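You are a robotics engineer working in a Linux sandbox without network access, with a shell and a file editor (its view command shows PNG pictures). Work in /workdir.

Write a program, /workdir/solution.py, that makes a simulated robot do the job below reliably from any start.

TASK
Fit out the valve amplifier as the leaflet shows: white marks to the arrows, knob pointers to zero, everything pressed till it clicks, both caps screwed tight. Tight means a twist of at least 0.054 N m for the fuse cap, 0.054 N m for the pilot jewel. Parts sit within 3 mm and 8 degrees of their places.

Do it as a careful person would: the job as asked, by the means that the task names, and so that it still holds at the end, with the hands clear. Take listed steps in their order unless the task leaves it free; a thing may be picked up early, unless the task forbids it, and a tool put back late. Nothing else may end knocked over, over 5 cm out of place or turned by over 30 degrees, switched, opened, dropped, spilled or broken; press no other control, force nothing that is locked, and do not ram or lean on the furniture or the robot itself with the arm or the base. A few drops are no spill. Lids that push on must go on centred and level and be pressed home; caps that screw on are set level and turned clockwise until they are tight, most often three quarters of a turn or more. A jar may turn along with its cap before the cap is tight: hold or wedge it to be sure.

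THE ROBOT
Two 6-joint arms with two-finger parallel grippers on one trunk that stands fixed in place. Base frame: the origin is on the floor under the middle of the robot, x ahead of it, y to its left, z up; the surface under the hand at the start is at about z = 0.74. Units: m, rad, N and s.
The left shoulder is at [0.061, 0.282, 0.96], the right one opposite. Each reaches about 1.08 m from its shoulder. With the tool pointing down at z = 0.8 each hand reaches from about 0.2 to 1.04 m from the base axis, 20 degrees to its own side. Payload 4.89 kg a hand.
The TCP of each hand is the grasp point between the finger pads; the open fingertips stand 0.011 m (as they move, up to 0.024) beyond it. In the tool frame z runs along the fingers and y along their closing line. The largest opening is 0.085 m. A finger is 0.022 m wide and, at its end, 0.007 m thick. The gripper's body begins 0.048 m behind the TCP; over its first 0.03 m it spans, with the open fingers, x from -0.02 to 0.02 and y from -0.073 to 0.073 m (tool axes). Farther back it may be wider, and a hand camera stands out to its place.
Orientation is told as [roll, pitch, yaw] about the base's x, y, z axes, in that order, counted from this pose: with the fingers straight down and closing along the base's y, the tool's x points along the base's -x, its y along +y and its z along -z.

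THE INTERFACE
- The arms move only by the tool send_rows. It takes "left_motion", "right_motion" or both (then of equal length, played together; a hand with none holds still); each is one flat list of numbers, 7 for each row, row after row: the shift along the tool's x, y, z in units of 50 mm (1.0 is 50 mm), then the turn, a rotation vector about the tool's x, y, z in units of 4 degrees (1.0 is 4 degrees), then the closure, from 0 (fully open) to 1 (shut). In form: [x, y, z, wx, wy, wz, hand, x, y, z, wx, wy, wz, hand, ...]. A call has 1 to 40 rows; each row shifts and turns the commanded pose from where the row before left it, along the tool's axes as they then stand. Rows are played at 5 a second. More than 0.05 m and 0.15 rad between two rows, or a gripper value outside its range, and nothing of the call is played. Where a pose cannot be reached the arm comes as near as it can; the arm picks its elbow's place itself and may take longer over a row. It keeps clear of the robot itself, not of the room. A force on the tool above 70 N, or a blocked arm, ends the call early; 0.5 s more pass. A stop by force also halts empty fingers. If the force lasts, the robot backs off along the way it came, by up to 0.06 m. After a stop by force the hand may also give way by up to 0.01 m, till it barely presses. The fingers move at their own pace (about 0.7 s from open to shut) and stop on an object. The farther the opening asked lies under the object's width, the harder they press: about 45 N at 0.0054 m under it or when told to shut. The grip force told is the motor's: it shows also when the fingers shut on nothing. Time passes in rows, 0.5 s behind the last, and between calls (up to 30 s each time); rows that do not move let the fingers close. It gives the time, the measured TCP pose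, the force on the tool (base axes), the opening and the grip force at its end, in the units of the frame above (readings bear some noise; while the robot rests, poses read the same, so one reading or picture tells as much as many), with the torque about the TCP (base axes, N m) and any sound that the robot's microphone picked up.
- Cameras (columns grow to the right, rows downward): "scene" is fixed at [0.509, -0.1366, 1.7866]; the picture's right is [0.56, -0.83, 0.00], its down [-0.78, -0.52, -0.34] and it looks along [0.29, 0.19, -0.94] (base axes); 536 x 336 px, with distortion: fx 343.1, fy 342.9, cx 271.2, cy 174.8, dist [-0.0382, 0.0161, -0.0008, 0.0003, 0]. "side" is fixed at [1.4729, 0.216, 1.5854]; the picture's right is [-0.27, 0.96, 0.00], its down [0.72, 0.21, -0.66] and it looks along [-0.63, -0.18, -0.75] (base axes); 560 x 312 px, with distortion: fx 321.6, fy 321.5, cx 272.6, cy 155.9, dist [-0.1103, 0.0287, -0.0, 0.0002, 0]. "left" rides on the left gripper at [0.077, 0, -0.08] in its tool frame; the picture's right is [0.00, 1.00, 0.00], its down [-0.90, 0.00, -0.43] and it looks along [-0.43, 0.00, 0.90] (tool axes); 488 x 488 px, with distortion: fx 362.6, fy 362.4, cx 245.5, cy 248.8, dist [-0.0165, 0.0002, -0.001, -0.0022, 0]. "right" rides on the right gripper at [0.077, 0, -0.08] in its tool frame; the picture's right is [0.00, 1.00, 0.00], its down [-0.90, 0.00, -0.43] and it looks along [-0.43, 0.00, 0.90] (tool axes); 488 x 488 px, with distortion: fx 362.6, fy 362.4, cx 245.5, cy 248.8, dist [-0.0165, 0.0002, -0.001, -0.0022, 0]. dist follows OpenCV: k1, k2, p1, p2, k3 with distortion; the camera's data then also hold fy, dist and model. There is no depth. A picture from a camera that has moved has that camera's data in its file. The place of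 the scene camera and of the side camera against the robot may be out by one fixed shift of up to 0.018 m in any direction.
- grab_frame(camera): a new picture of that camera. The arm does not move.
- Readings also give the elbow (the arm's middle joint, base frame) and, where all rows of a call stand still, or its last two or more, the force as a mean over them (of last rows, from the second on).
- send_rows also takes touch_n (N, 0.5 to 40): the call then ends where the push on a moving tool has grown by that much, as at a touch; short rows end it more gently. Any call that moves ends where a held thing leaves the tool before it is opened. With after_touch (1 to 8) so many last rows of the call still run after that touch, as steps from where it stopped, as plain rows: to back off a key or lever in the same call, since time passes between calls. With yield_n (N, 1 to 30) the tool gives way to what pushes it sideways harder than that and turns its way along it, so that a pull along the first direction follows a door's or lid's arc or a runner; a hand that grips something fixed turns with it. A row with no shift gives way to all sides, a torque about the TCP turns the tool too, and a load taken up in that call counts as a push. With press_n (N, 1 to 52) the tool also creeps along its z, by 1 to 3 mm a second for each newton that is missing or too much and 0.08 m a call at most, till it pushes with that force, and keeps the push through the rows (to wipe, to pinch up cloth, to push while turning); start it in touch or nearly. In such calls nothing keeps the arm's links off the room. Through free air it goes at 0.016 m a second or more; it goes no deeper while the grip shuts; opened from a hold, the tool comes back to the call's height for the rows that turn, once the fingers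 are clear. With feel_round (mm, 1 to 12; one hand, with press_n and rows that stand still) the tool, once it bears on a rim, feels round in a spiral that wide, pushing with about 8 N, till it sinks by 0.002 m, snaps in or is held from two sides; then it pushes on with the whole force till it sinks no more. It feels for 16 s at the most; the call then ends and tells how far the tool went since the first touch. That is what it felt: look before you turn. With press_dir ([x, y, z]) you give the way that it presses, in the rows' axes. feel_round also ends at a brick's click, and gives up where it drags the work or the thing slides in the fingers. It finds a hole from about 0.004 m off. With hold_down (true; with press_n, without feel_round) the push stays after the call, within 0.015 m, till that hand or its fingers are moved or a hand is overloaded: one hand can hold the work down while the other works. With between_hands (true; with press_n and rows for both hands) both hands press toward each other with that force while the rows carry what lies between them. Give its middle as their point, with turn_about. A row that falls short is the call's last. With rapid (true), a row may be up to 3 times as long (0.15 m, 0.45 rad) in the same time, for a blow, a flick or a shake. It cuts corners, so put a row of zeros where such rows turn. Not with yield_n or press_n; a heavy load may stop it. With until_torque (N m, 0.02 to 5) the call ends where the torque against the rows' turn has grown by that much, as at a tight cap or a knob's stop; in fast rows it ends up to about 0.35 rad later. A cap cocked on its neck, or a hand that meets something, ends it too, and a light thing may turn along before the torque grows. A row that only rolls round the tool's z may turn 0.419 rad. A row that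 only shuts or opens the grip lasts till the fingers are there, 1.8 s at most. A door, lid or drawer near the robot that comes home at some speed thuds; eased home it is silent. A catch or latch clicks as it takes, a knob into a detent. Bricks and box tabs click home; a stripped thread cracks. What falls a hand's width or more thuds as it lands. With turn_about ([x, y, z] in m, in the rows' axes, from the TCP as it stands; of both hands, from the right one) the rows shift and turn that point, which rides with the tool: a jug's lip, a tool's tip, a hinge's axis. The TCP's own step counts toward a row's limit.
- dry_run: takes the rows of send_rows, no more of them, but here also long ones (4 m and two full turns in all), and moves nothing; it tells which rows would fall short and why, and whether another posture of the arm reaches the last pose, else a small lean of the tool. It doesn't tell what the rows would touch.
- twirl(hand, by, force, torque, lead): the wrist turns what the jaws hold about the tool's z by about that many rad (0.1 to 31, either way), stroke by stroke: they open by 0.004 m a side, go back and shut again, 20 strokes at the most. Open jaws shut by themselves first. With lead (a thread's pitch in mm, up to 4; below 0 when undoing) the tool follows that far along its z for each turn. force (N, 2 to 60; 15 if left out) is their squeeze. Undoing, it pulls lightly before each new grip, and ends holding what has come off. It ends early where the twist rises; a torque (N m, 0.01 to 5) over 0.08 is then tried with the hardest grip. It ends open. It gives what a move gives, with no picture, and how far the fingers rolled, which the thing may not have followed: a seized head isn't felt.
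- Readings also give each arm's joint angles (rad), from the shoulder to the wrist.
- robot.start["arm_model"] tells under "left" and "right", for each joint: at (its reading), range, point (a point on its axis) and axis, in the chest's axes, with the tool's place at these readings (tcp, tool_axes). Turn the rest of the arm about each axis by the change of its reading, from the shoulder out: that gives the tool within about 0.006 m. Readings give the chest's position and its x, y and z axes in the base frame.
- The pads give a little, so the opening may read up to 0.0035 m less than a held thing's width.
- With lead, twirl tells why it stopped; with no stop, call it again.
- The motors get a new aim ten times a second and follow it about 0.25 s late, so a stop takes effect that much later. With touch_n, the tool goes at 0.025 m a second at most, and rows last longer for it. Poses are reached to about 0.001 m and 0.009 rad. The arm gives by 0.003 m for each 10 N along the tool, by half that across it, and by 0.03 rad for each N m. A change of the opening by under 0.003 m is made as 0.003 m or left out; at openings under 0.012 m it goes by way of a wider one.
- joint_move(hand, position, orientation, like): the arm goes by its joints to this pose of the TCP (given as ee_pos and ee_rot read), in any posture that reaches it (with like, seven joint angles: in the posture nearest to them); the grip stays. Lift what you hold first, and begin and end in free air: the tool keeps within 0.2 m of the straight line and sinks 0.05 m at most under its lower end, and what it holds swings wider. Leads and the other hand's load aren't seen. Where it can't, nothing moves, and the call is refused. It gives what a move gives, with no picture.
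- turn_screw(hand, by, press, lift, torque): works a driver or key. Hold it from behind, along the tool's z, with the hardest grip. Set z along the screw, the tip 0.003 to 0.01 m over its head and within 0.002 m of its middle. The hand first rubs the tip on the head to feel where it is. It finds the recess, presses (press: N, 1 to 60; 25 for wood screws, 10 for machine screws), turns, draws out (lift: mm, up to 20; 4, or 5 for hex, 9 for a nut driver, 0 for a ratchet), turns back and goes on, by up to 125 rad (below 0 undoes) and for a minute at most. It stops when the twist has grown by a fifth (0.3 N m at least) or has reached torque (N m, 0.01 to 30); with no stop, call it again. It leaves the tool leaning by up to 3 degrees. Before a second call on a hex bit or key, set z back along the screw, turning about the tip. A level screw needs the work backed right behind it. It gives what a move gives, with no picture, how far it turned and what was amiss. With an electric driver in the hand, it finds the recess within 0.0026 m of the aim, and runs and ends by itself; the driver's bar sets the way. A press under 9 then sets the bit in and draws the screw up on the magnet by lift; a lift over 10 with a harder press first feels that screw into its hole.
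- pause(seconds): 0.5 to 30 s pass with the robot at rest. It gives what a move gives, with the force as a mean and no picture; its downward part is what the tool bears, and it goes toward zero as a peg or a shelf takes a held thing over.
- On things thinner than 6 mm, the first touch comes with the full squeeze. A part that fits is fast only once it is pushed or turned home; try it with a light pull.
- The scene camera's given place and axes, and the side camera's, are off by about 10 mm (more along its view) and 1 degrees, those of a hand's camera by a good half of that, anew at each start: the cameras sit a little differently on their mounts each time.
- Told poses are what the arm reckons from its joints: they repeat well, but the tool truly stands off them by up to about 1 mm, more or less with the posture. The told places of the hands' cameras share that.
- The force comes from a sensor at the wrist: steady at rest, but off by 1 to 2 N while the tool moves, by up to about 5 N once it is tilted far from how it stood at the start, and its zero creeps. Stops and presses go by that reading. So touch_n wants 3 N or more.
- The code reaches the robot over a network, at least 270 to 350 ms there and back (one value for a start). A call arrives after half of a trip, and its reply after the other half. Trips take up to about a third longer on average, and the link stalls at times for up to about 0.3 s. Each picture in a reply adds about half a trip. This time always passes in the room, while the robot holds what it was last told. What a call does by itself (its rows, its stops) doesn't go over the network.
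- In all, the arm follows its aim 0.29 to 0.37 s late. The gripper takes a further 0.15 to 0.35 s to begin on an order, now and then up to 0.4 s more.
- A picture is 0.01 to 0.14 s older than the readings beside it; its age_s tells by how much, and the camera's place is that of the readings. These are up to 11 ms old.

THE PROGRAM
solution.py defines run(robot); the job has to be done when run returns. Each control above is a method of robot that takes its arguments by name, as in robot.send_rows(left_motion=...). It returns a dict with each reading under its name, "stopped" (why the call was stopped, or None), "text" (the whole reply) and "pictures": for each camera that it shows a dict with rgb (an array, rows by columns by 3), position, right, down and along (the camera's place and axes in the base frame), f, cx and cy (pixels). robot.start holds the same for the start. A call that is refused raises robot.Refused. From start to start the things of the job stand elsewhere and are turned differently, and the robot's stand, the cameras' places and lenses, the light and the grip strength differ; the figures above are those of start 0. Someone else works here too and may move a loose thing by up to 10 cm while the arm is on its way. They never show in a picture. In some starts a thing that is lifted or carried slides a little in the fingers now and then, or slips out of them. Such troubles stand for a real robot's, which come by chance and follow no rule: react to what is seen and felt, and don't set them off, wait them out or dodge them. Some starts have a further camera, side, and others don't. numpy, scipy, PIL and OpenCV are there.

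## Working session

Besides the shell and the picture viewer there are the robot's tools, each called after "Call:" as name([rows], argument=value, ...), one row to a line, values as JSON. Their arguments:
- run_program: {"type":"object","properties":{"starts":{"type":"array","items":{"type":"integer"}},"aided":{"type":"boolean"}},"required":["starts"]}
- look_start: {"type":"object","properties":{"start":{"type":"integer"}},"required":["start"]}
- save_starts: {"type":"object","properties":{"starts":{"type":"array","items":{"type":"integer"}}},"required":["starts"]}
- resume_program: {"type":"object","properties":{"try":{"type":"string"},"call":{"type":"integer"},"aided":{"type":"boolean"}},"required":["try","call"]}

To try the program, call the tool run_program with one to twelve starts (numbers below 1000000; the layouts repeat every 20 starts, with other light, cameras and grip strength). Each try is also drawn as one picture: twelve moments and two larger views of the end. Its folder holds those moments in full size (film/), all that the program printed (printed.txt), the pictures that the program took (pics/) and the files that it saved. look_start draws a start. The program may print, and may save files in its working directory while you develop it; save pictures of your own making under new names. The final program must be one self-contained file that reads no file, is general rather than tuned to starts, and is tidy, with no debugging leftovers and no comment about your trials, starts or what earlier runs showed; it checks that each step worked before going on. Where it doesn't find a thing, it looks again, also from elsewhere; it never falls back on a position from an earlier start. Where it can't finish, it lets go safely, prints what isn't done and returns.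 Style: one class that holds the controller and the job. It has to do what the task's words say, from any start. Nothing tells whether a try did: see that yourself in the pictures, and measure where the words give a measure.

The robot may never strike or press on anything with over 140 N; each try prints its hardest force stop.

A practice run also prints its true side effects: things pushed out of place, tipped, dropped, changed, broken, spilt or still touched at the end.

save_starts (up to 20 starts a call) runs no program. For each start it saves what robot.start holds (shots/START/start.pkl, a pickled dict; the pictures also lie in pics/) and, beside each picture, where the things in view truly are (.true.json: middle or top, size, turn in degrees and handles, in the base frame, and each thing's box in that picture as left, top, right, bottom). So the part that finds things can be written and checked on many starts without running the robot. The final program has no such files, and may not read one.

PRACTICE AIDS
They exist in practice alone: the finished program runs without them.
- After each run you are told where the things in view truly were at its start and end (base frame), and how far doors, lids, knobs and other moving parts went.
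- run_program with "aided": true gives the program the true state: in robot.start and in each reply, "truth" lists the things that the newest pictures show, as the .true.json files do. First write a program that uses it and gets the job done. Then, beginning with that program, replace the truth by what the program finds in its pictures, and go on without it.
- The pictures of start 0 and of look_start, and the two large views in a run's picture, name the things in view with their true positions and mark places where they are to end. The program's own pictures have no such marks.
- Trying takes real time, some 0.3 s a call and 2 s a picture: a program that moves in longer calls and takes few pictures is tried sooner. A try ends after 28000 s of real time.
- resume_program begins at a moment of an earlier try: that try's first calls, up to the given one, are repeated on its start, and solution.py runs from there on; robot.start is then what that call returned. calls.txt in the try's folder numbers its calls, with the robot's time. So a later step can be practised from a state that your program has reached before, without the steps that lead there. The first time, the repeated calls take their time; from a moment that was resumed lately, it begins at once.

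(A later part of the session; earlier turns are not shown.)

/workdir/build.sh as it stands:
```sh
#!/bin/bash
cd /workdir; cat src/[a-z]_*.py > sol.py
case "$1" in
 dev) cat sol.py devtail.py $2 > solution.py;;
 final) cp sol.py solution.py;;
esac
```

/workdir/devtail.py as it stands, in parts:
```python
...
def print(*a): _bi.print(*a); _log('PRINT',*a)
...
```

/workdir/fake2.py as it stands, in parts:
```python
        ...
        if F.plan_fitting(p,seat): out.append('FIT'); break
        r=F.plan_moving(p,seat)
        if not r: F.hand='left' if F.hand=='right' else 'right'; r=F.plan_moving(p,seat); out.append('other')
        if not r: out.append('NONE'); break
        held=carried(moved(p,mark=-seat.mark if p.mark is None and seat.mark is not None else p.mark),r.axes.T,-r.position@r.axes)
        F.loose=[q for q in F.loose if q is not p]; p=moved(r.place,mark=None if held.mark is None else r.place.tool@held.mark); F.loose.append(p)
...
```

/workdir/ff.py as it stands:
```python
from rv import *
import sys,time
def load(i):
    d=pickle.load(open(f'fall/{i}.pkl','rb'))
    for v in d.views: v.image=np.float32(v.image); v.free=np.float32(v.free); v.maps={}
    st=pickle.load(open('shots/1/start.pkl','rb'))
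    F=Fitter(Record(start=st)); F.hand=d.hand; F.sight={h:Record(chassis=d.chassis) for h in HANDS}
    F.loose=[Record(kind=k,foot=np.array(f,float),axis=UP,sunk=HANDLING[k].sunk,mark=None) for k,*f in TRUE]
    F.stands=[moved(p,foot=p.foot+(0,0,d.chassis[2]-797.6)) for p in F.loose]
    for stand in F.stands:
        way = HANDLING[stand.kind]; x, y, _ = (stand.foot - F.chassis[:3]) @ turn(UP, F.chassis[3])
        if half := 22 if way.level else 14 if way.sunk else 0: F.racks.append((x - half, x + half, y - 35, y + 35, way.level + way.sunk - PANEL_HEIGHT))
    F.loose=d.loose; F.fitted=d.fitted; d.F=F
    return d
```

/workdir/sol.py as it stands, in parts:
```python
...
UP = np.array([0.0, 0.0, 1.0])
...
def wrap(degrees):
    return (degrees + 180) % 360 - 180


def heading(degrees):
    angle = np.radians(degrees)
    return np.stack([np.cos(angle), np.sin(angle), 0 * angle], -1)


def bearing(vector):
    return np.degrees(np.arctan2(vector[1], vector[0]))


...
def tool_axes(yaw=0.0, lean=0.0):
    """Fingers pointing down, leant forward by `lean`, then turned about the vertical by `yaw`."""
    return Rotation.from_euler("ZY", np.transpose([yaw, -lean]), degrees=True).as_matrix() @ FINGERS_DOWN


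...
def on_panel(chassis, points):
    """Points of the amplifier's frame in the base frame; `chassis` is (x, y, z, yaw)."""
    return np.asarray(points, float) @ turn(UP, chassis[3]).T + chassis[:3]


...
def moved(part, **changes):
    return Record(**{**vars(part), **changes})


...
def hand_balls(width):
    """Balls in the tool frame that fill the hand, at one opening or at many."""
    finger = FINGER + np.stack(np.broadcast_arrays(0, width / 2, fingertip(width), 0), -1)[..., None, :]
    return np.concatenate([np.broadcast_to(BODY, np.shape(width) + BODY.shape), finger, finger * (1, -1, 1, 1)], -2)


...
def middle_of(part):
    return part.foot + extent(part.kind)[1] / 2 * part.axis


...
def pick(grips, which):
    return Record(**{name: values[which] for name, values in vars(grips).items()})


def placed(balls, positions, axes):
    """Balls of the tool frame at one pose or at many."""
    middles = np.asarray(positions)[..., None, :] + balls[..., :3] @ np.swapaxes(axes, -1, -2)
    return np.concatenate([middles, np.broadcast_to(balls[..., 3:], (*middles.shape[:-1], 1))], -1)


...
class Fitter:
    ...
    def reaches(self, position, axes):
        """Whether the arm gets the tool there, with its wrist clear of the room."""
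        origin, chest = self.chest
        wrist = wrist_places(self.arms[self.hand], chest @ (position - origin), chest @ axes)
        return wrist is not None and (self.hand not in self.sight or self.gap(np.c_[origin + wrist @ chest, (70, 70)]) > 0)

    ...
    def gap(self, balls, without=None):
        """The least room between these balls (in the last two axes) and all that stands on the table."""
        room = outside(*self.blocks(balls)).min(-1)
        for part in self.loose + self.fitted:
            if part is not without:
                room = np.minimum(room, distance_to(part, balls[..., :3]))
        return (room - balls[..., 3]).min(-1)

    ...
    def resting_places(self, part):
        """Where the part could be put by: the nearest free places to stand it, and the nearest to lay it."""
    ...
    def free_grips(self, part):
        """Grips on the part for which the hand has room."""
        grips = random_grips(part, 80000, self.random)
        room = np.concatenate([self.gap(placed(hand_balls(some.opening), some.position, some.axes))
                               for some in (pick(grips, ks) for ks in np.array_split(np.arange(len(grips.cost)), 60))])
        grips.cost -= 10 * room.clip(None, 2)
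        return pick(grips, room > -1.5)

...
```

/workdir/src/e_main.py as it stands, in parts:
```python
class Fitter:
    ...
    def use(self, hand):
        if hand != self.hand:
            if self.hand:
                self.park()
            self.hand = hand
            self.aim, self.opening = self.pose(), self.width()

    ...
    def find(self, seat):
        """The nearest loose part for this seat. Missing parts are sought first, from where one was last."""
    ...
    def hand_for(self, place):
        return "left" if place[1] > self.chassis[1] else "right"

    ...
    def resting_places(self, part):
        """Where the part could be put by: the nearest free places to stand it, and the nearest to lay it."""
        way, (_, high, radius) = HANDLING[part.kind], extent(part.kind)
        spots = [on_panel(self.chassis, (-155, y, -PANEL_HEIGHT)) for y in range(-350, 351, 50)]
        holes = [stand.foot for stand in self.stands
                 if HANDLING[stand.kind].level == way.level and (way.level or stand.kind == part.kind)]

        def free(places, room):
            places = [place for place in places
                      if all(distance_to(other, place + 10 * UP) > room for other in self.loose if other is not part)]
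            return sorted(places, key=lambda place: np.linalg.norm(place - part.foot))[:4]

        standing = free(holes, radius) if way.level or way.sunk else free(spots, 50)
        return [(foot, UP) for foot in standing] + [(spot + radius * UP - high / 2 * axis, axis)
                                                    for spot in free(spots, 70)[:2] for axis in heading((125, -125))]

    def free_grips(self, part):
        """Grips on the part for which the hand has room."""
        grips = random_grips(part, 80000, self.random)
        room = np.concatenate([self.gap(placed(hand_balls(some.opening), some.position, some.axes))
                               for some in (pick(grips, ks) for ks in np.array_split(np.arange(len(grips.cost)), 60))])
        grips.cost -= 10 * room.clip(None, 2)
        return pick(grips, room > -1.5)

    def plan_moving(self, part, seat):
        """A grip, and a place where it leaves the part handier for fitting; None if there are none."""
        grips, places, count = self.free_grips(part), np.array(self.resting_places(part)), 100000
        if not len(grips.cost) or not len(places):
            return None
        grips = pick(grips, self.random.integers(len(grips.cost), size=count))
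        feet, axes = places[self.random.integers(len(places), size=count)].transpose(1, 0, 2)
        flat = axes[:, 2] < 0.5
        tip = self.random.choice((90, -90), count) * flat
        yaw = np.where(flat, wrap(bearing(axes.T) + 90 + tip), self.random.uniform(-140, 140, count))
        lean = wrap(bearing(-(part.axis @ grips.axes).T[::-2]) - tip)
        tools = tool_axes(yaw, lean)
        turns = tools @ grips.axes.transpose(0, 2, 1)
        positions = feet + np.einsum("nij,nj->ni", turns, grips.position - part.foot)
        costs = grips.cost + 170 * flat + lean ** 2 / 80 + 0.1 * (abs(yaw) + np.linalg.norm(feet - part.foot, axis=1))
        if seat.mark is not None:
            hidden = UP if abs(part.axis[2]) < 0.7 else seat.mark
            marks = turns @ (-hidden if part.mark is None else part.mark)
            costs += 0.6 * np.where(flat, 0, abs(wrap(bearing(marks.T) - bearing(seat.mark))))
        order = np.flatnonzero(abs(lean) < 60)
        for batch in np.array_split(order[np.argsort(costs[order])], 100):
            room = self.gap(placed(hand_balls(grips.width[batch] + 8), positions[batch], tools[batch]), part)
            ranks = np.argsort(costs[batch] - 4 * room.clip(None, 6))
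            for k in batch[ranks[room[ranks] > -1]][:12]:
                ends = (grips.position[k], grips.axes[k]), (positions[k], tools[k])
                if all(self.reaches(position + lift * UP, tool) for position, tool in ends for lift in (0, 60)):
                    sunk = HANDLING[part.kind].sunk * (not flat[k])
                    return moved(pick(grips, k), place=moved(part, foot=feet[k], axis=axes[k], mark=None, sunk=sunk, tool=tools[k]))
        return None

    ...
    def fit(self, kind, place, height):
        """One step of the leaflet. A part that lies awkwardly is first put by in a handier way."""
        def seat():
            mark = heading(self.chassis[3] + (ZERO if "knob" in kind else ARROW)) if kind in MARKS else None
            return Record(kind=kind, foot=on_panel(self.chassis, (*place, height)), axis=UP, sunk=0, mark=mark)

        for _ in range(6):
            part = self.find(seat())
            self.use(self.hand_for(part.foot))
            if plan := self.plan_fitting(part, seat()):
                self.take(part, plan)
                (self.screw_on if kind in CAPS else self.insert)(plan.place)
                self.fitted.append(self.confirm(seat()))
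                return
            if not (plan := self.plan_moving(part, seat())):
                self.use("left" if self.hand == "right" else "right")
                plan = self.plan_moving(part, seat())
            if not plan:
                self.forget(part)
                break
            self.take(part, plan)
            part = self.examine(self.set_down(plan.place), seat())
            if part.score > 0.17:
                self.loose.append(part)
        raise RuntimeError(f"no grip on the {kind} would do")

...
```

```bash
cd /workdir && export OMP_NUM_THREADS=1 && python - <<'E'
import re
s=open('src/e_main.py').read()
s=s.replace('''    def plan_moving(self, part, seat):
        """A grip, and a place where it leaves the part handier for fitting; None if there are none."""''','''    def plan_moving(self, part, seat, moves):
        """A grip, and a place where it leaves the part handier for fitting; None if there are none.

        The more `moves` the part has had, the more it is worth to stand it up rather than lay it down.
        """''')
s=s.replace("costs = grips.cost + 170 * flat + lean","costs = grips.cost + (170 + 300 * moves) * flat + lean")
s=s.replace("""        for _ in range(6):
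            part = self.find(seat())""","""        for moves in range(6):
            part = self.find(seat())""")
s=s.replace("self.plan_moving(part, seat())","self.plan_moving(part, seat(), moves)")
open('src/e_main.py','w').write(s)
s=open('fake2.py').read()
s=s.replace("F.plan_moving(p,seat)","F.plan_moving(p,seat,k)").replace("mark=-seat.mark if p.mark is None and seat.mark is not None else p.mark","mark=(-seat.mark if abs(p.axis[2])>.7 else -UP) if p.mark is None and seat.mark is not None else p.mark")
open('fake2.py','w').write(s)
E
./build.sh; (python fake2.py "[10,46,25,0,1,2,3,4,5,6,7,8,9]" > /tmp/a.txt &  python fake2.py "range(11,25)" > /tmp/b.txt; wait); cat /tmp/a.txt /tmp/b.txt
```

```text
10 power v 92 [884  24 814] [ -7 -14 79]>[ 2  1 -54]Lw30 [ 23 -11 -52]>[  9  -6 -125]Lw30 [-22 -21 53]>[ -4 -3 125]Lw30 [ 23 -19 -53]>[  6  -4 -125]Lw30 43s
46 power v 90 [874 -13 815] [ 4 -11 104]>[ 0  0 -55]Lw30 [ 29 -7 -50]>[ 15 -11 -125]Lw30 [-22 -21 53]>[  4  -3 -125]Lw30 [-26 -14 51]>[ 10  -7 -125]Lw30 42s
25 input t 90 [825 -74 828] [ -9  5 -103]>[ 8 -6 54]Lw34 [ -7  -3 -125]>[ 3 -2 55]Lw34 [-6 -5 54]>[  1  -1 -125]Lw34 [ -3  -2 -125]>[ 1 -1 54]Lw34 39s
0 power v 90 [875  73 814] [ 0 -34 -88]>[ 0  0 -54]Lw7 [-41 -21 -51]>[-43  4 83]Uw37 [ 0 0 35]>[ 0  0 -75]Uw37 FIT 25s
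1 preamp  82 [904 -77 817] [ -1 -12 -1]>[ 3 -2 55]Lw31 [ 42 -25 52]>[ 40  1 -88]Uw28 FIT 11s
2 preamp  93 [ 879 -238  763] [ 1 -11 81]>[ -4 -3 -54]Lw31 [-33 -17 127]>[-52 -4 -84]Uw28 FIT 14s
3 bulb 0 [762 220 763] FIT 0s
4 red kno 180 [ 782 -267  759] [-32 26 51]>[-39 -27 -55]Lw27 [-44 -27 126]>[ 33 -17 62]Uw21 FIT 12s
5 power v 92 [1035  259  758] [-36 -23 81]>[ 1 -57  1]Uw37 [ -2  0 -81]>[ 2 0 70]Uw37 FIT 14s
6 shield 127 [ 789 -205  790] [ 19  3 -95]>[-15 -11 -54]Lw36 [-42 -27 -53]>[ 7 38 -10]Uw36 FIT 16s
7 shield 26 [ 817 -229  795] [-13 -10  4]>[ 0 11 0]Uw36 FIT 7s
8 shield 0 [ 838 -293  791] FIT 0s
9 red kno 0 [ 763 -140  807] [ -2  0 -109]>[ 2 0 69]Uw22 FIT 6s
12 can 90 [841 292 781] [-47 -16 89]>[-41 -5 -82]Uw34 [-2 0 85]>[ 1  2 -24]Uw34 FIT 15s
13 can 11 [838 223 791] [-2 0 88]>[ 13  0 -89]Uw34 FIT 7s
14 fuse ca 0 [704 332 761] FIT 0s
15 power v 89 [856 222 777] other NONE 31s
16 preamp  95 [ 871 -135  811] [ 5 -24 -81]>[ -2 -1 -55]Lw31 [-28 -34 -60]>[ 46  8 -80]Uw28 FIT 15s
17 shield 0 [ 826 -296  791] FIT 0s
18 shield 90 [ 837 -233  768] [-33 -19 83]>[-39 -40 -44]Uw36 FIT 8s
19 jewel 92 [727 234 759] [ 21 -42 27]>[ 37 24 -56]Uw20 FIT 5s
20 preamp  95 [ 881 -198  763] [ -2 -17 82]>[ -4 -2 -54]Lw28 [-32 -26 -56]>[ 47  5 -82]Uw28 FIT 16s
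21 shield 0 [ 837 -269  791] FIT 0s
22 bulb 87 [733 222 753] other [ 2 -4 110]>[-2 1 54]Lw9 [ 27 -17 54]>[-54 16 73]Uw11 FIT 37s
23 jewel 92 [663 116 759] [-20 35 31]>[ 2 -51  2]Uw20 FIT 6s
24 fuse ca 0 [693 358 762] FIT 0s
```

```bash
cd /workdir && export OMP_NUM_THREADS=1 && python - <<'E'
s=open('src/e_main.py').read()
old=s[s.index('        standing = free(holes, radius) if way.level'):s.index('    def free_grips')]
new='''        standing = free(holes, radius) if way.level or way.sunk else free(spots, 50)
        beside = [spot for spot in spots if not standing or self.hand_for(spot) == self.hand_for(standing[0])]
        lying = [(spot + radius * UP - high / 2 * axis, axis) for spot in free(beside, 70)[:2] for axis in heading((125, -125))]
        return [(foot, UP) for foot in standing] + lying

'''
s=s.replace(old,new).replace("for y in range(-350, 351, 50)]","for y in range(-375, 376, 50)]")
open('src/e_main.py','w').write(s)
E
./build.sh; (python fake2.py "[10,46,25]+list(range(26,40))" > /tmp/a.txt &  python fake2.py "[i for i in range(40,61) if i not in (45,46)]" > /tmp/b.txt; wait); cat /tmp/a.txt /tmp/b.txt | cut -c1-170
```

```text
10 power v 92 [884  24 814] [ -7 -14 79]>[ 2  1 -54]Lw30 [ 24 -13 -52]>[-10 -7 125]Lw30 [ 21 -4 -52]>[-11 -8 125]Lw30 [ 23 -19 -53]>[ -6 -4 125]Lw30 45s
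46 power v 90 [874 -13 815] [ 12 -16 -73]>[ -5 -4 125]Lw30 [ 26 -22 127]>[ -7 -4 -55]Lw30 [ 24 -12 127]>[-10 -7 -55]Lw30 [ 19 -2 126]>[-11 -8 -54]Lw30 45s
25 input t 90 [825 -74 828] [  1  5 -103]>[ 0  0 -55]Lw34 [-42 -24 -52]>[-41  3 85]Uw34 FIT 21s
26 shield 90 [ 840 -220  768] [ 39 -2 -89]>[ 13 -48 15]Uw36 FIT 8s
27 fuse 90 [780 218 752] [ -4  3 -58]>[ 2 -1 54]Lw6 [ 43 -28 54]>[-1 38 2]Uw6 FIT 16s
28 fuse ca 88 [714 235 758] [ 13 -48 11]>[-9 36 14]Uw19 FIT 4s
31 input t 165 [841 224 784] [-34  4 84]>[ 33 -23 54]Lw34 [ 38 -21 52]>[ 45  6 -82]Uw34 FIT 15s
32 preamp  95 [869 -43 811] [-35 -18 85]>[ 2 -58  2]Uw28 [ -2 -1 -64]>[ 2 0 82]Uw28 FIT 16s
33 preamp  93 [ 810 -184  763] [ 26 -42 -18]>[ 55  8 -81]Uw28 FIT 5s
34 preamp  71 [ 890 -258  774] [ 9 14 0]>[54 4 94]Uw28 FIT 6s
35 shield 0 [ 837 -276  791] FIT 0s
36 preamp  92 [841 -34 825] [-51 -30 76]>[39 -1 88]Uw28 FIT 9s
37 shield 90 [ 735 -233  766] [-30 -31 -38]>[ 0 46 0]Uw36 FIT 8s
38 bulb 87 [780 229 753] [-6 0 14]>[-3 2 55]Lw11 [ 43 -28 54]>[-8 37 12]Uw11 FIT 13s
39 jewel 0 [717 171 763] FIT 0s
40 fuse ca 0 [751 215 761] [ 7 0 88]>[ 0 -7 -6]Uw19 FIT 7s
41 input t 111 [794 328 772] [ -4 -56 -12]>[-54  6 83]Uw34 FIT 5s
42 can 44 [842 228 796] [ 12  4 -87]>[29 0 88]Uw34 FIT 8s
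43 preamp  95 [779 -35 811] [-31 -23 -60]>[ 56  6 -83]Uw28 FIT 8s
44 shield 0 [ 817 -294  791] FIT 0s
47 rectifi 84 [882 281 768] [ 0  0 -82]>[-5 3 54]Lw31 [ 40 -28 54]>[-40  3 84]Uw40 FIT 16s
48 input t 21 [838 159 840] [ -6  1 -83]>[26 -6 75]Uw34 FIT 8s
49 bulb 87 [766 220 754] [-7 3 79]>[-9 6 55]Lw11 [ 43 -28 54]>[-8 37 12]Uw11 FIT 14s
50 fuse 90 [756 181 800] other [  3  -7 -115]>[-5 3 54]Lw6 [ 38 -29 55]>[ 19 36 -28]Uw6 FIT 39s
52 input t 90 [885  88 813] [ 29 -18 79]>[-57  5 84]Uw34 FIT 8s
53 shield 0 [ 839 -255  791] FIT 0s
54 fuse ca 0 [723 277 761] FIT 0s
55 red kno 97 [751 -49 809] [-46 -34 -51]>[ 2 37 -3]Uw22 FIT 7s
56 power v 45 [905   5 842] other [-24 -17 75]>[-18 -7 -67]Uw37 FIT 22s
59 shield 90 [ 833 -285  767] [ 4 -47  0]>[ 5 42 -6]Uw36 FIT 4s
60 fuse 0 [757 325 775] FIT 0s
```

```bash
cd /workdir && export OMP_NUM_THREADS=1 && cat > t26.py <<'E'
from ff import *
G=pickle.load(open('fall/G.pkl','rb'))
d=load(10); F=d.F; p=moved(G[10],sunk=0,mark=None); F.loose=F.loose+[p]
print([(q.kind,q.foot.round()) for q in F.loose if q.foot[1]>0], F.chassis)
seat=Record(kind=p.kind,foot=on_panel(F.chassis,(80,-70,13.5)),axis=UP,sunk=0,mark=heading(180.))
F.hand=F.hand_for(p.foot); r=F.plan_moving(p,seat,0); F.loose.pop(); p=moved(r.place,mark=None); F.loose.append(p); print(F.hand,p.foot,p.axis,F.hand_for(p.foot))
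print(F.resting_places(p))
F.hand=F.hand_for(p.foot)
grips=F.free_grips(p)
lean = wrap(bearing(-(p.axis @ grips.axes).T[::-2])); ok=abs(lean)<60; print(ok.sum())
g=pick(grips,ok); lean=lean[ok]
for foot,ax in F.resting_places(p)[:2]:
        res=[]
        for yaw in range(-140,141,20):
            tools=tool_axes(np.full(len(lean),yaw),lean); turns=tools@g.axes.transpose(0,2,1)
            pos=foot+np.einsum("nij,nj->ni", turns, g.position - p.foot)
            room=F.gap(placed(hand_balls(g.width + 8), pos, tools), p)
            ks=np.flatnonzero(room>-1)[:20]
            res.append(f"{(room>-1).sum()}/{sum(F.reaches(g.position[k],g.axes[k]) for k in ks)}/{sum(F.reaches(pos[k],tools[k]) and F.reaches(pos[k]+60*UP,tools[k]) for k in ks)}")
        print('  ',foot.round(),*res)
E
python t26.py
```

```text
[('rectifier', array([925., 405., 764.])), ('input transformer', array([840., 335., 764.])), ('can', array([840., 265., 764.])), ('can', array([840., 405., 764.])), ('bulb', array([758., 265., 748.])), ('fuse', array([758., 335., 748.])), ('jewel', array([690., 300., 748.])), ('fuse cap', array([690., 370., 748.]))] [837.13  19.76 796.43  -0.02]
right [707.51   8.56 765.83] [-0.57  0.82  0.  ] right
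[(array([925.  , 265.  , 763.33]), array([0., 0., 1.])), (array([925.  , 335.  , 763.33]), array([0., 0., 1.])), (array([707.51,   8.56, 765.83]), array([-0.57,  0.82,  0.  ])), (array([707.51,  81.05, 765.83]), array([-0.57, -0.82, -0.  ])), (array([707.53,  58.56, 765.83]), array([-0.57,  0.82,  0.  ])), (array([707.53, 131.05, 765.83]), array([-0.57, -0.82, -0.  ]))]
2852
   [925. 265. 763.] 94/20/0 1409/20/0 273/20/0 272/20/0 488/20/0 481/20/0 1116/20/0 1068/20/0 353/20/0 143/20/0 1365/19/0 897/19/0 897/19/0 1344/19/0 887/18/0
   [925. 335. 763.] 1341/19/0 1431/19/0 1333/19/0 1333/19/0 695/19/0 182/20/0 637/20/0 1268/20/0 1256/20/0 486/20/0 1107/20/0 517/19/0 517/19/0 761/20/0 238/20/0
```

```bash
cd /workdir && export OMP_NUM_THREADS=1 && python - <<'E'
s=open('src/e_main.py').read()
s=s.replace("for y in range(-375, 376, 50)]","for y in range(-350, 351, 50) if y]")
s=s.replace("self.use(self.hand_for(part.foot))","self.use(self.hand_for(middle_of(part)))")
open('src/e_main.py','w').write(s)
s=open('fake2.py').read()
s=s.replace("F.hand_for(p.foot)","F.hand_for(middle_of(p))")
open('fake2.py','w').write(s)
E
./build.sh dev inject.py; python fake2.py "[10,46]"
```

```text
10 power v 92 [884  24 814] [-34  5 79]>[ 50 -26 61]Uw37 [ 4  3 -53]>[-4 2 65]Uw37 FIT 15s
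46 power v 90 [874 -13 815] [ 12 -16 -73]>[ -5 -4 125]Lw30 [-42 -24 -52]>[-41  3 85]Uw37 FIT 18s
```

Call:
run_program(starts=[0,1,2,3,4,5,6,7], aided=true)

```text
start 0: the program ran to its end; ended at 2190 s after 867 calls; force stops 0; side effects: none; picture: runs/017_start0/film.png
truly, at the start (base frame, m): mains fuse middle [0.758, 0.335, 0.765], turned -90.0 degrees; rectifier valve middle [0.925, 0.405, 0.802], turned -75.0 degrees; power valve middle [0.925, 0.265, 0.802], turned -75.0 degrees; power valve middle [0.925, 0.335, 0.802], turned -89.0 degrees; can capacitor middle [0.84, 0.265, 0.787], turned -101.0 degrees; can capacitor middle [0.84, 0.405, 0.787], turned -112.0 degrees; input transformer middle [0.84, 0.335, 0.78], turned -96.0 degrees; preamp valve middle [0.925, -0.225, 0.791], turned -95.0 degrees; preamp valve middle [0.925, -0.295, 0.791], turned -113.0 degrees; preamp valve middle [0.925, -0.365, 0.791], turned -113.0 degrees; valve shield middle [0.84, -0.225, 0.791], turned -90.0 degrees; valve shield middle [0.84, -0.295, 0.791], turned -90.0 degrees; valve shield middle [0.84, -0.365, 0.791], turned -90.0 degrees; pilot bulb middle [0.758, 0.265, 0.763], turned -90.0 degrees; fuse cap middle [0.69, 0.37, 0.762], turned -90.0 degrees; pilot jewel middle [0.69, 0.3, 0.764], turned -90.0 degrees
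truly, at the end (base frame, m): rectifier valve middle [0.925, 0.405, 0.802], turned -75.0 degrees; power valve middle [0.925, 0.265, 0.802], turned -75.0 degrees; power valve middle [0.925, 0.335, 0.802], turned -89.0 degrees; can capacitor middle [0.84, 0.265, 0.787], turned -101.0 degrees; can capacitor middle [0.84, 0.405, 0.787], turned -112.0 degrees; input transformer middle [0.84, 0.335, 0.78], turned -96.0 degrees; preamp valve middle [0.925, -0.225, 0.791], turned -95.0 degrees; preamp valve middle [0.925, -0.295, 0.791], turned -113.0 degrees; preamp valve middle [0.925, -0.365, 0.791], turned -113.0 degrees; valve shield middle [0.84, -0.225, 0.791], turned -90.0 degrees; valve shield middle [0.84, -0.295, 0.791], turned -90.0 degrees; valve shield middle [0.84, -0.365, 0.791], turned -90.0 degrees; fuse cap middle [0.69, 0.37, 0.762], turned -90.0 degrees; pilot jewel middle [0.69, 0.3, 0.764], turned -90.0 degrees; red pointer knob middle [0.76, -0.365, 0.759], turned -65.0 degrees; cream pointer knob middle [0.76, -0.225, 0.759], turned -82.0 degrees
Setback: the fingers met something on their way to the power valve.
Setback: the fingers met something on their way to the power valve.
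Setback: the fingers met something on their way to the power valve.
Setback: the fingers met something on their way to the power valve.
Stopped: too many setbacks. Not fitted: power valve, power valve, rectifier, input transformer, can, can, preamp valve, preamp valve, preamp valve, shield, shield, shield, bulb, fuse, jewel, fuse cap, red knob, cream knob, cream knob, black knob

start 1: the program ran to its end; ended at 428 s after 206 calls; force stops 0; side effects: none; picture: runs/017_start1/film.png
truly, at the start (base frame, m): mains fuse middle [0.758, 0.335, 0.765], turned -90.0 degrees; rectifier valve middle [0.925, 0.405, 0.802], turned -75.0 degrees; power valve middle [0.925, 0.265, 0.802], turned -75.0 degrees; power valve middle [0.925, 0.335, 0.802], turned -89.0 degrees; can capacitor middle [0.84, 0.265, 0.787], turned -101.0 degrees; can capacitor middle [0.84, 0.405, 0.787], turned -112.0 degrees; input transformer middle [0.84, 0.335, 0.78], turned -96.0 degrees; preamp valve middle [0.925, -0.225, 0.791], turned -95.0 degrees; preamp valve middle [0.925, -0.295, 0.791], turned -113.0 degrees; preamp valve middle [0.925, -0.365, 0.791], turned -113.0 degrees; valve shield middle [0.84, -0.225, 0.791], turned -90.0 degrees; valve shield middle [0.84, -0.295, 0.791], turned -90.0 degrees; valve shield middle [0.84, -0.365, 0.791], turned -90.0 degrees; pilot bulb middle [0.758, 0.265, 0.763], turned -90.0 degrees; fuse cap middle [0.69, 0.37, 0.762], turned -90.0 degrees; pilot jewel middle [0.69, 0.3, 0.764], turned -90.0 degrees
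truly, at the end (base frame, m): rectifier valve middle [0.925, 0.405, 0.802], turned -75.0 degrees; power valve middle [0.922, 0.271, 0.802], turned -80.0 degrees; power valve middle [0.925, 0.335, 0.802], turned -89.0 degrees; can capacitor middle [0.84, 0.265, 0.787], turned -101.0 degrees; can capacitor middle [0.84, 0.405, 0.787], turned -112.0 degrees; input transformer middle [0.84, 0.335, 0.78], turned -96.0 degrees; preamp valve middle [0.925, -0.225, 0.791], turned -95.0 degrees; preamp valve middle [0.925, -0.295, 0.791], turned -113.0 degrees; preamp valve middle [0.925, -0.365, 0.791], turned -113.0 degrees; valve shield middle [0.84, -0.225, 0.791], turned -90.0 degrees; valve shield middle [0.84, -0.295, 0.791], turned -90.0 degrees; valve shield middle [0.84, -0.365, 0.791], turned -90.0 degrees; fuse cap middle [0.69, 0.37, 0.762], turned -90.0 degrees; pilot jewel middle [0.69, 0.3, 0.764], turned -90.0 degrees; red pointer knob middle [0.76, -0.365, 0.759], turned -65.0 degrees; cream pointer knob middle [0.76, -0.225, 0.759], turned -82.0 degrees
Setback: the left hand was stopped: out of reach.
Setback: the fingers met something on their way to the power valve.
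Setback: the fingers met something on their way to the power valve.
Setback: the fingers met something on their way to the power valve.
Stopped: too many setbacks. Not fitted: power valve, power valve, rectifier, input transformer, can, can, preamp valve, preamp valve, preamp valve, shield, shield, shield, bulb, fuse, jewel, fuse cap, red knob, cream knob, cream knob, black knob

start 2: the program ran to its end; ended at 585 s after 317 calls; force stops 0; side effects: none; picture: runs/017_start2/film.png
truly, at the start (base frame, m): mains fuse middle [0.758, 0.335, 0.765], turned -90.0 degrees; rectifier valve middle [0.925, 0.405, 0.802], turned -75.0 degrees; power valve middle [0.925, 0.265, 0.802], turned -75.0 degrees; power valve middle [0.925, 0.335, 0.802], turned -89.0 degrees; can capacitor middle [0.84, 0.265, 0.787], turned -101.0 degrees; can capacitor middle [0.84, 0.405, 0.787], turned -112.0 degrees; input transformer middle [0.84, 0.335, 0.78], turned -96.0 degrees; preamp valve middle [0.925, -0.225, 0.791], turned -95.0 degrees; preamp valve middle [0.925, -0.295, 0.791], turned -113.0 degrees; preamp valve middle [0.925, -0.365, 0.791], turned -113.0 degrees; valve shield middle [0.84, -0.225, 0.791], turned -90.0 degrees; valve shield middle [0.84, -0.295, 0.791], turned -90.0 degrees; valve shield middle [0.84, -0.365, 0.791], turned -90.0 degrees; pilot bulb middle [0.758, 0.265, 0.763], turned -90.0 degrees; fuse cap middle [0.69, 0.37, 0.762], turned -90.0 degrees; pilot jewel middle [0.69, 0.3, 0.764], turned -90.0 degrees
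truly, at the end (base frame, m): mains fuse middle [0.758, 0.335, 0.765], turned -90.0 degrees; rectifier valve middle [0.916, 0.075, 0.848], turned -91.0 degrees; power valve middle [0.916, -0.05, 0.849], turned -89.0 degrees; power valve middle [0.916, 0.012, 0.849], turned -90.0 degrees; can capacitor middle [0.84, 0.265, 0.787], turned -101.0 degrees; can capacitor middle [0.84, 0.405, 0.787], turned -112.0 degrees; input transformer middle [0.84, 0.339, 0.78], turned -98.0 degrees; preamp valve middle [0.925, -0.225, 0.791], turned -95.0 degrees; preamp valve middle [0.925, -0.295, 0.791], turned -113.0 degrees; preamp valve middle [0.925, -0.365, 0.791], turned -113.0 degrees; valve shield middle [0.84, -0.225, 0.791], turned -90.0 degrees; valve shield middle [0.84, -0.295, 0.791], turned -90.0 degrees; valve shield middle [0.84, -0.365, 0.791], turned -90.0 degrees; fuse cap middle [0.69, 0.37, 0.762], turned -90.0 degrees; pilot jewel middle [0.69, 0.3, 0.764], turned -90.0 degrees; red pointer knob middle [0.76, -0.365, 0.759], turned -65.0 degrees
Setback: the left hand was stopped: out of reach.
Setback: the fingers met something on their way to the input transformer.
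Setback: the fingers met something on their way to the input transformer.
Setback: the fingers met something on their way to the input transformer.
Setback: the fingers met something on their way to the input transformer.
Stopped: too many setbacks. Not fitted: input transformer, can, can, preamp valve, preamp valve, preamp valve, shield, shield, shield, bulb, fuse, jewel, fuse cap, red knob, cream knob, cream knob, black knob

start 3: the program ran to its end; ended at 3349 s after 1332 calls; force stops 0; side effects: none; picture: runs/017_start3/film.png
truly, at the start (base frame, m): mains fuse middle [0.758, 0.335, 0.765], turned -90.0 degrees; rectifier valve middle [0.925, 0.405, 0.802], turned -75.0 degrees; power valve middle [0.925, 0.265, 0.802], turned -75.0 degrees; power valve middle [0.925, 0.335, 0.802], turned -89.0 degrees; can capacitor middle [0.84, 0.265, 0.787], turned -101.0 degrees; can capacitor middle [0.84, 0.405, 0.787], turned -112.0 degrees; input transformer middle [0.84, 0.335, 0.78], turned -96.0 degrees; preamp valve middle [0.925, -0.225, 0.791], turned -95.0 degrees; preamp valve middle [0.925, -0.295, 0.791], turned -113.0 degrees; preamp valve middle [0.925, -0.365, 0.791], turned -113.0 degrees; valve shield middle [0.84, -0.225, 0.791], turned -90.0 degrees; valve shield middle [0.84, -0.295, 0.791], turned -90.0 degrees; valve shield middle [0.84, -0.365, 0.791], turned -90.0 degrees; pilot bulb middle [0.758, 0.265, 0.763], turned -90.0 degrees; fuse cap middle [0.69, 0.37, 0.762], turned -90.0 degrees; pilot jewel middle [0.69, 0.3, 0.764], turned -90.0 degrees
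truly, at the end (base frame, m): rectifier valve middle [0.925, 0.405, 0.802], turned -75.0 degrees; power valve middle [0.928, 0.258, 0.802], turned -75.0 degrees; power valve middle [0.925, 0.335, 0.802], turned -89.0 degrees; can capacitor middle [0.84, 0.265, 0.787], turned -101.0 degrees; can capacitor middle [0.84, 0.405, 0.787], turned -112.0 degrees; input transformer middle [0.84, 0.335, 0.78], turned -96.0 degrees; preamp valve middle [0.925, -0.225, 0.791], turned -95.0 degrees; preamp valve middle [0.925, -0.295, 0.791], turned -113.0 degrees; preamp valve middle [0.925, -0.365, 0.791], turned -113.0 degrees; valve shield middle [0.84, -0.225, 0.791], turned -90.0 degrees; valve shield middle [0.84, -0.295, 0.791], turned -90.0 degrees; valve shield middle [0.84, -0.365, 0.791], turned -90.0 degrees; pilot bulb middle [0.758, 0.265, 0.763], turned -90.0 degrees; fuse cap middle [0.69, 0.37, 0.762], turned -90.0 degrees; pilot jewel middle [0.69, 0.3, 0.764], turned -90.0 degrees; red pointer knob middle [0.76, -0.365, 0.759], turned -65.0 degrees
Setback: the fingers met something on their way to the power valve.
Setback: the fingers met something on their way to the power valve.
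Setback: the fingers met something on their way to the power valve.
Setback: the fingers met something on their way to the power valve.
Stopped: too many setbacks. Not fitted: power valve, power valve, rectifier, input transformer, can, can, preamp valve, preamp valve, preamp valve, shield, shield, shield, bulb, fuse, jewel, fuse cap, red knob, cream knob, cream knob, black knob

start 4: the program ran to its end; ended at 1437 s after 677 calls; force stops 1, the hardest at 75 N; side effects: none; picture: runs/017_start4/film.png
truly, at the start (base frame, m): mains fuse middle [0.758, 0.335, 0.765], turned -90.0 degrees; rectifier valve middle [0.925, 0.405, 0.802], turned -75.0 degrees; power valve middle [0.925, 0.265, 0.802], turned -75.0 degrees; power valve middle [0.925, 0.335, 0.802], turned -89.0 degrees; can capacitor middle [0.84, 0.265, 0.787], turned -101.0 degrees; can capacitor middle [0.84, 0.405, 0.787], turned -112.0 degrees; input transformer middle [0.84, 0.335, 0.78], turned -96.0 degrees; preamp valve middle [0.925, -0.225, 0.791], turned -95.0 degrees; preamp valve middle [0.925, -0.295, 0.791], turned -113.0 degrees; preamp valve middle [0.925, -0.365, 0.791], turned -113.0 degrees; valve shield middle [0.84, -0.225, 0.791], turned -90.0 degrees; valve shield middle [0.84, -0.295, 0.791], turned -90.0 degrees; valve shield middle [0.84, -0.365, 0.791], turned -90.0 degrees; pilot bulb middle [0.758, 0.265, 0.763], turned -90.0 degrees; fuse cap middle [0.69, 0.37, 0.762], turned -90.0 degrees; pilot jewel middle [0.69, 0.3, 0.764], turned -90.0 degrees
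truly, at the end (base frame, m): rectifier valve middle [0.916, 0.075, 0.848], turned -90.0 degrees; power valve middle [0.917, -0.05, 0.849], turned -89.0 degrees; power valve middle [0.916, 0.012, 0.849], turned -88.0 degrees; can capacitor middle [0.837, 0.11, 0.833], turned -89.0 degrees; can capacitor middle [0.838, 0.17, 0.834], turned -89.0 degrees; input transformer middle [0.837, -0.13, 0.827], turned -89.0 degrees; preamp valve middle [0.837, 0.05, 0.837], turned -91.0 degrees; preamp valve middle [0.836, -0.01, 0.837], turned -90.0 degrees; preamp valve middle [0.837, -0.07, 0.837], turned -89.0 degrees; valve shield middle [0.837, 0.05, 0.84], turned -90.0 degrees; valve shield middle [0.837, -0.01, 0.84], turned -90.0 degrees; valve shield middle [0.837, -0.07, 0.84], turned -4.0 degrees; pilot bulb middle [0.769, 0.12, 0.812], turned -90.0 degrees; fuse cap middle [0.69, 0.37, 0.762], turned -90.0 degrees; pilot jewel middle [0.69, 0.3, 0.764], turned -90.0 degrees; red pointer knob middle [0.757, -0.367, 0.759], turned -66.0 degrees
Setback: the preamp valve slipped out of the fingers.
Setback: the left hand was stopped: stopped in row 1 (left hand): the force on the tool passed its limit at 75 N (the readings are from after the stop); the commanded pose is now the measured one.
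Setback: no grip on the fuse would do.
Setback: the fingers did not close on the fuse.
Setback: the fingers met something on their way to the fuse.
Stopped: too many setbacks. Not fitted: fuse, jewel, fuse cap, red knob, cream knob, cream knob, black knob

start 5: the program ran to its end; ended at 562 s after 233 calls; force stops 0; side effects: none; picture: runs/017_start5/film.png
truly, at the start (base frame, m): mains fuse middle [0.758, 0.335, 0.765], turned -90.0 degrees; rectifier valve middle [0.925, 0.405, 0.802], turned -75.0 degrees; power valve middle [0.925, 0.265, 0.802], turned -75.0 degrees; power valve middle [0.925, 0.335, 0.802], turned -89.0 degrees; can capacitor middle [0.84, 0.265, 0.787], turned -101.0 degrees; can capacitor middle [0.84, 0.405, 0.787], turned -112.0 degrees; input transformer middle [0.84, 0.335, 0.78], turned -96.0 degrees; preamp valve middle [0.925, -0.225, 0.791], turned -95.0 degrees; preamp valve middle [0.925, -0.295, 0.791], turned -113.0 degrees; preamp valve middle [0.925, -0.365, 0.791], turned -113.0 degrees; valve shield middle [0.84, -0.225, 0.791], turned -90.0 degrees; valve shield middle [0.84, -0.295, 0.791], turned -90.0 degrees; valve shield middle [0.84, -0.365, 0.791], turned -90.0 degrees; pilot bulb middle [0.758, 0.265, 0.763], turned -90.0 degrees; fuse cap middle [0.69, 0.37, 0.762], turned -90.0 degrees; pilot jewel middle [0.69, 0.3, 0.764], turned -90.0 degrees
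truly, at the end (base frame, m): rectifier valve middle [0.925, 0.404, 0.802], turned -75.0 degrees; power valve middle [0.86, -0.039, 0.818], turned -86.0 degrees; power valve middle [0.925, 0.334, 0.802], turned -89.0 degrees; can capacitor middle [0.84, 0.264, 0.787], turned -101.0 degrees; can capacitor middle [0.84, 0.404, 0.787], turned -112.0 degrees; input transformer middle [0.84, 0.334, 0.78], turned -96.0 degrees; preamp valve middle [0.925, -0.226, 0.791], turned -95.0 degrees; preamp valve middle [0.925, -0.296, 0.791], turned -113.0 degrees; preamp valve middle [0.925, -0.366, 0.791], turned -113.0 degrees; valve shield middle [0.84, -0.226, 0.791], turned -90.0 degrees; valve shield middle [0.84, -0.296, 0.791], turned -90.0 degrees; valve shield middle [0.84, -0.366, 0.791], turned -90.0 degrees; pilot bulb middle [0.758, 0.265, 0.763], turned -90.0 degrees; fuse cap middle [0.69, 0.37, 0.762], turned -90.0 degrees; pilot jewel middle [0.69, 0.3, 0.764], turned -90.0 degrees; red pointer knob middle [0.76, -0.365, 0.759], turned -65.0 degrees
Setback: the power valve slipped out of the fingers.
Setback: the fingers met something on their way to the power valve.
Setback: the fingers met something on their way to the power valve.
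Setback: the power valve is no longer where it was.
Stopped: too many setbacks. Not fitted: power valve, power valve, rectifier, input transformer, can, can, preamp valve, preamp valve, preamp valve, shield, shield, shield, bulb, fuse, jewel, fuse cap, red knob, cream knob, cream knob, black knob

start 6: the program ran to its end; ended at 3937 s after 1489 calls; force stops 0; side effects: none; picture: runs/017_start6/film.png
truly, at the start (base frame, m): mains fuse middle [0.758, 0.335, 0.765], turned -90.0 degrees; rectifier valve middle [0.925, 0.405, 0.802], turned -75.0 degrees; power valve middle [0.925, 0.265, 0.802], turned -75.0 degrees; power valve middle [0.925, 0.335, 0.802], turned -89.0 degrees; can capacitor middle [0.84, 0.265, 0.787], turned -101.0 degrees; can capacitor middle [0.84, 0.405, 0.787], turned -112.0 degrees; input transformer middle [0.84, 0.335, 0.78], turned -96.0 degrees; preamp valve middle [0.925, -0.225, 0.791], turned -95.0 degrees; preamp valve middle [0.925, -0.295, 0.791], turned -113.0 degrees; preamp valve middle [0.925, -0.365, 0.791], turned -113.0 degrees; valve shield middle [0.84, -0.225, 0.791], turned -90.0 degrees; valve shield middle [0.84, -0.295, 0.791], turned -90.0 degrees; valve shield middle [0.84, -0.365, 0.791], turned -90.0 degrees; pilot bulb middle [0.758, 0.265, 0.763], turned -90.0 degrees; fuse cap middle [0.69, 0.37, 0.762], turned -90.0 degrees; pilot jewel middle [0.69, 0.3, 0.764], turned -90.0 degrees
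truly, at the end (base frame, m): rectifier valve middle [0.925, 0.405, 0.802], turned -75.0 degrees; power valve middle [0.925, 0.265, 0.802], turned -75.0 degrees; power valve middle [0.925, 0.335, 0.802], turned -89.0 degrees; can capacitor middle [0.84, 0.265, 0.787], turned -101.0 degrees; can capacitor middle [0.84, 0.405, 0.787], turned -112.0 degrees; input transformer middle [0.84, 0.335, 0.78], turned -96.0 degrees; preamp valve middle [0.925, -0.225, 0.791], turned -95.0 degrees; preamp valve middle [0.925, -0.295, 0.791], turned -113.0 degrees; preamp valve middle [0.925, -0.365, 0.791], turned -113.0 degrees; valve shield middle [0.84, -0.225, 0.791], turned -90.0 degrees; valve shield middle [0.84, -0.295, 0.791], turned -90.0 degrees; valve shield middle [0.84, -0.365, 0.791], turned -90.0 degrees; fuse cap middle [0.69, 0.37, 0.762], turned -90.0 degrees; pilot jewel middle [0.69, 0.3, 0.764], turned -90.0 degrees; red pointer knob middle [0.76, -0.365, 0.759], turned -65.0 degrees; cream pointer knob middle [0.76, -0.225, 0.759], turned -82.0 degrees
Setback: the fingers met something on their way to the power valve.
Setback: the power valve is no longer where it was.
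Setback: the power valve is no longer where it was.
Setback: the power valve is no longer where it was.
Stopped: too many setbacks. Not fitted: power valve, power valve, rectifier, input transformer, can, can, preamp valve, preamp valve, preamp valve, shield, shield, shield, bulb, fuse, jewel, fuse cap, red knob, cream knob, cream knob, black knob

start 7: the program ran to its end; ended at 4321 s after 1635 calls; force stops 0; side effects: none; picture: runs/017_start7/film.png
truly, at the start (base frame, m): mains fuse middle [0.758, 0.335, 0.765], turned -90.0 degrees; rectifier valve middle [0.925, 0.405, 0.802], turned -75.0 degrees; power valve middle [0.925, 0.265, 0.802], turned -75.0 degrees; power valve middle [0.925, 0.335, 0.802], turned -89.0 degrees; can capacitor middle [0.84, 0.265, 0.787], turned -101.0 degrees; can capacitor middle [0.84, 0.405, 0.787], turned -112.0 degrees; input transformer middle [0.84, 0.335, 0.78], turned -96.0 degrees; preamp valve middle [0.925, -0.225, 0.791], turned -95.0 degrees; preamp valve middle [0.925, -0.295, 0.791], turned -113.0 degrees; preamp valve middle [0.925, -0.365, 0.791], turned -113.0 degrees; valve shield middle [0.84, -0.225, 0.791], turned -90.0 degrees; valve shield middle [0.84, -0.295, 0.791], turned -90.0 degrees; valve shield middle [0.84, -0.365, 0.791], turned -90.0 degrees; pilot bulb middle [0.758, 0.265, 0.763], turned -90.0 degrees; fuse cap middle [0.69, 0.37, 0.762], turned -90.0 degrees; pilot jewel middle [0.69, 0.3, 0.764], turned -90.0 degrees
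truly, at the end (base frame, m): mains fuse middle [0.758, 0.335, 0.765], turned -90.0 degrees; rectifier valve middle [0.925, 0.405, 0.802], turned -75.0 degrees; power valve middle [0.925, 0.265, 0.802], turned -75.0 degrees; power valve middle [0.925, 0.335, 0.802], turned -89.0 degrees; can capacitor middle [0.84, 0.265, 0.787], turned -101.0 degrees; can capacitor middle [0.84, 0.405, 0.787], turned -112.0 degrees; input transformer middle [0.84, 0.335, 0.78], turned -96.0 degrees; preamp valve middle [0.925, -0.225, 0.791], turned -95.0 degrees; preamp valve middle [0.925, -0.295, 0.791], turned -113.0 degrees; preamp valve middle [0.925, -0.365, 0.791], turned -113.0 degrees; valve shield middle [0.84, -0.225, 0.791], turned -90.0 degrees; valve shield middle [0.84, -0.295, 0.791], turned -90.0 degrees; valve shield middle [0.84, -0.365, 0.791], turned -90.0 degrees; pilot bulb middle [0.758, 0.265, 0.763], turned -90.0 degrees; fuse cap middle [0.69, 0.37, 0.762], turned -90.0 degrees; pilot jewel middle [0.69, 0.3, 0.764], turned -90.0 degrees
Setback: the fingers met something on their way to the power valve.
Setback: the power valve is no longer where it was.
Setback: the fingers met something on their way to the power valve.
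Stopped: no power valve was found. Not fitted: power valve, power valve, rectifier, input transformer, can, can, preamp valve, preamp valve, preamp valve, shield, shield, shield, bulb, fuse, jewel, fuse cap, red knob, cream knob, cream knob, black knob
```

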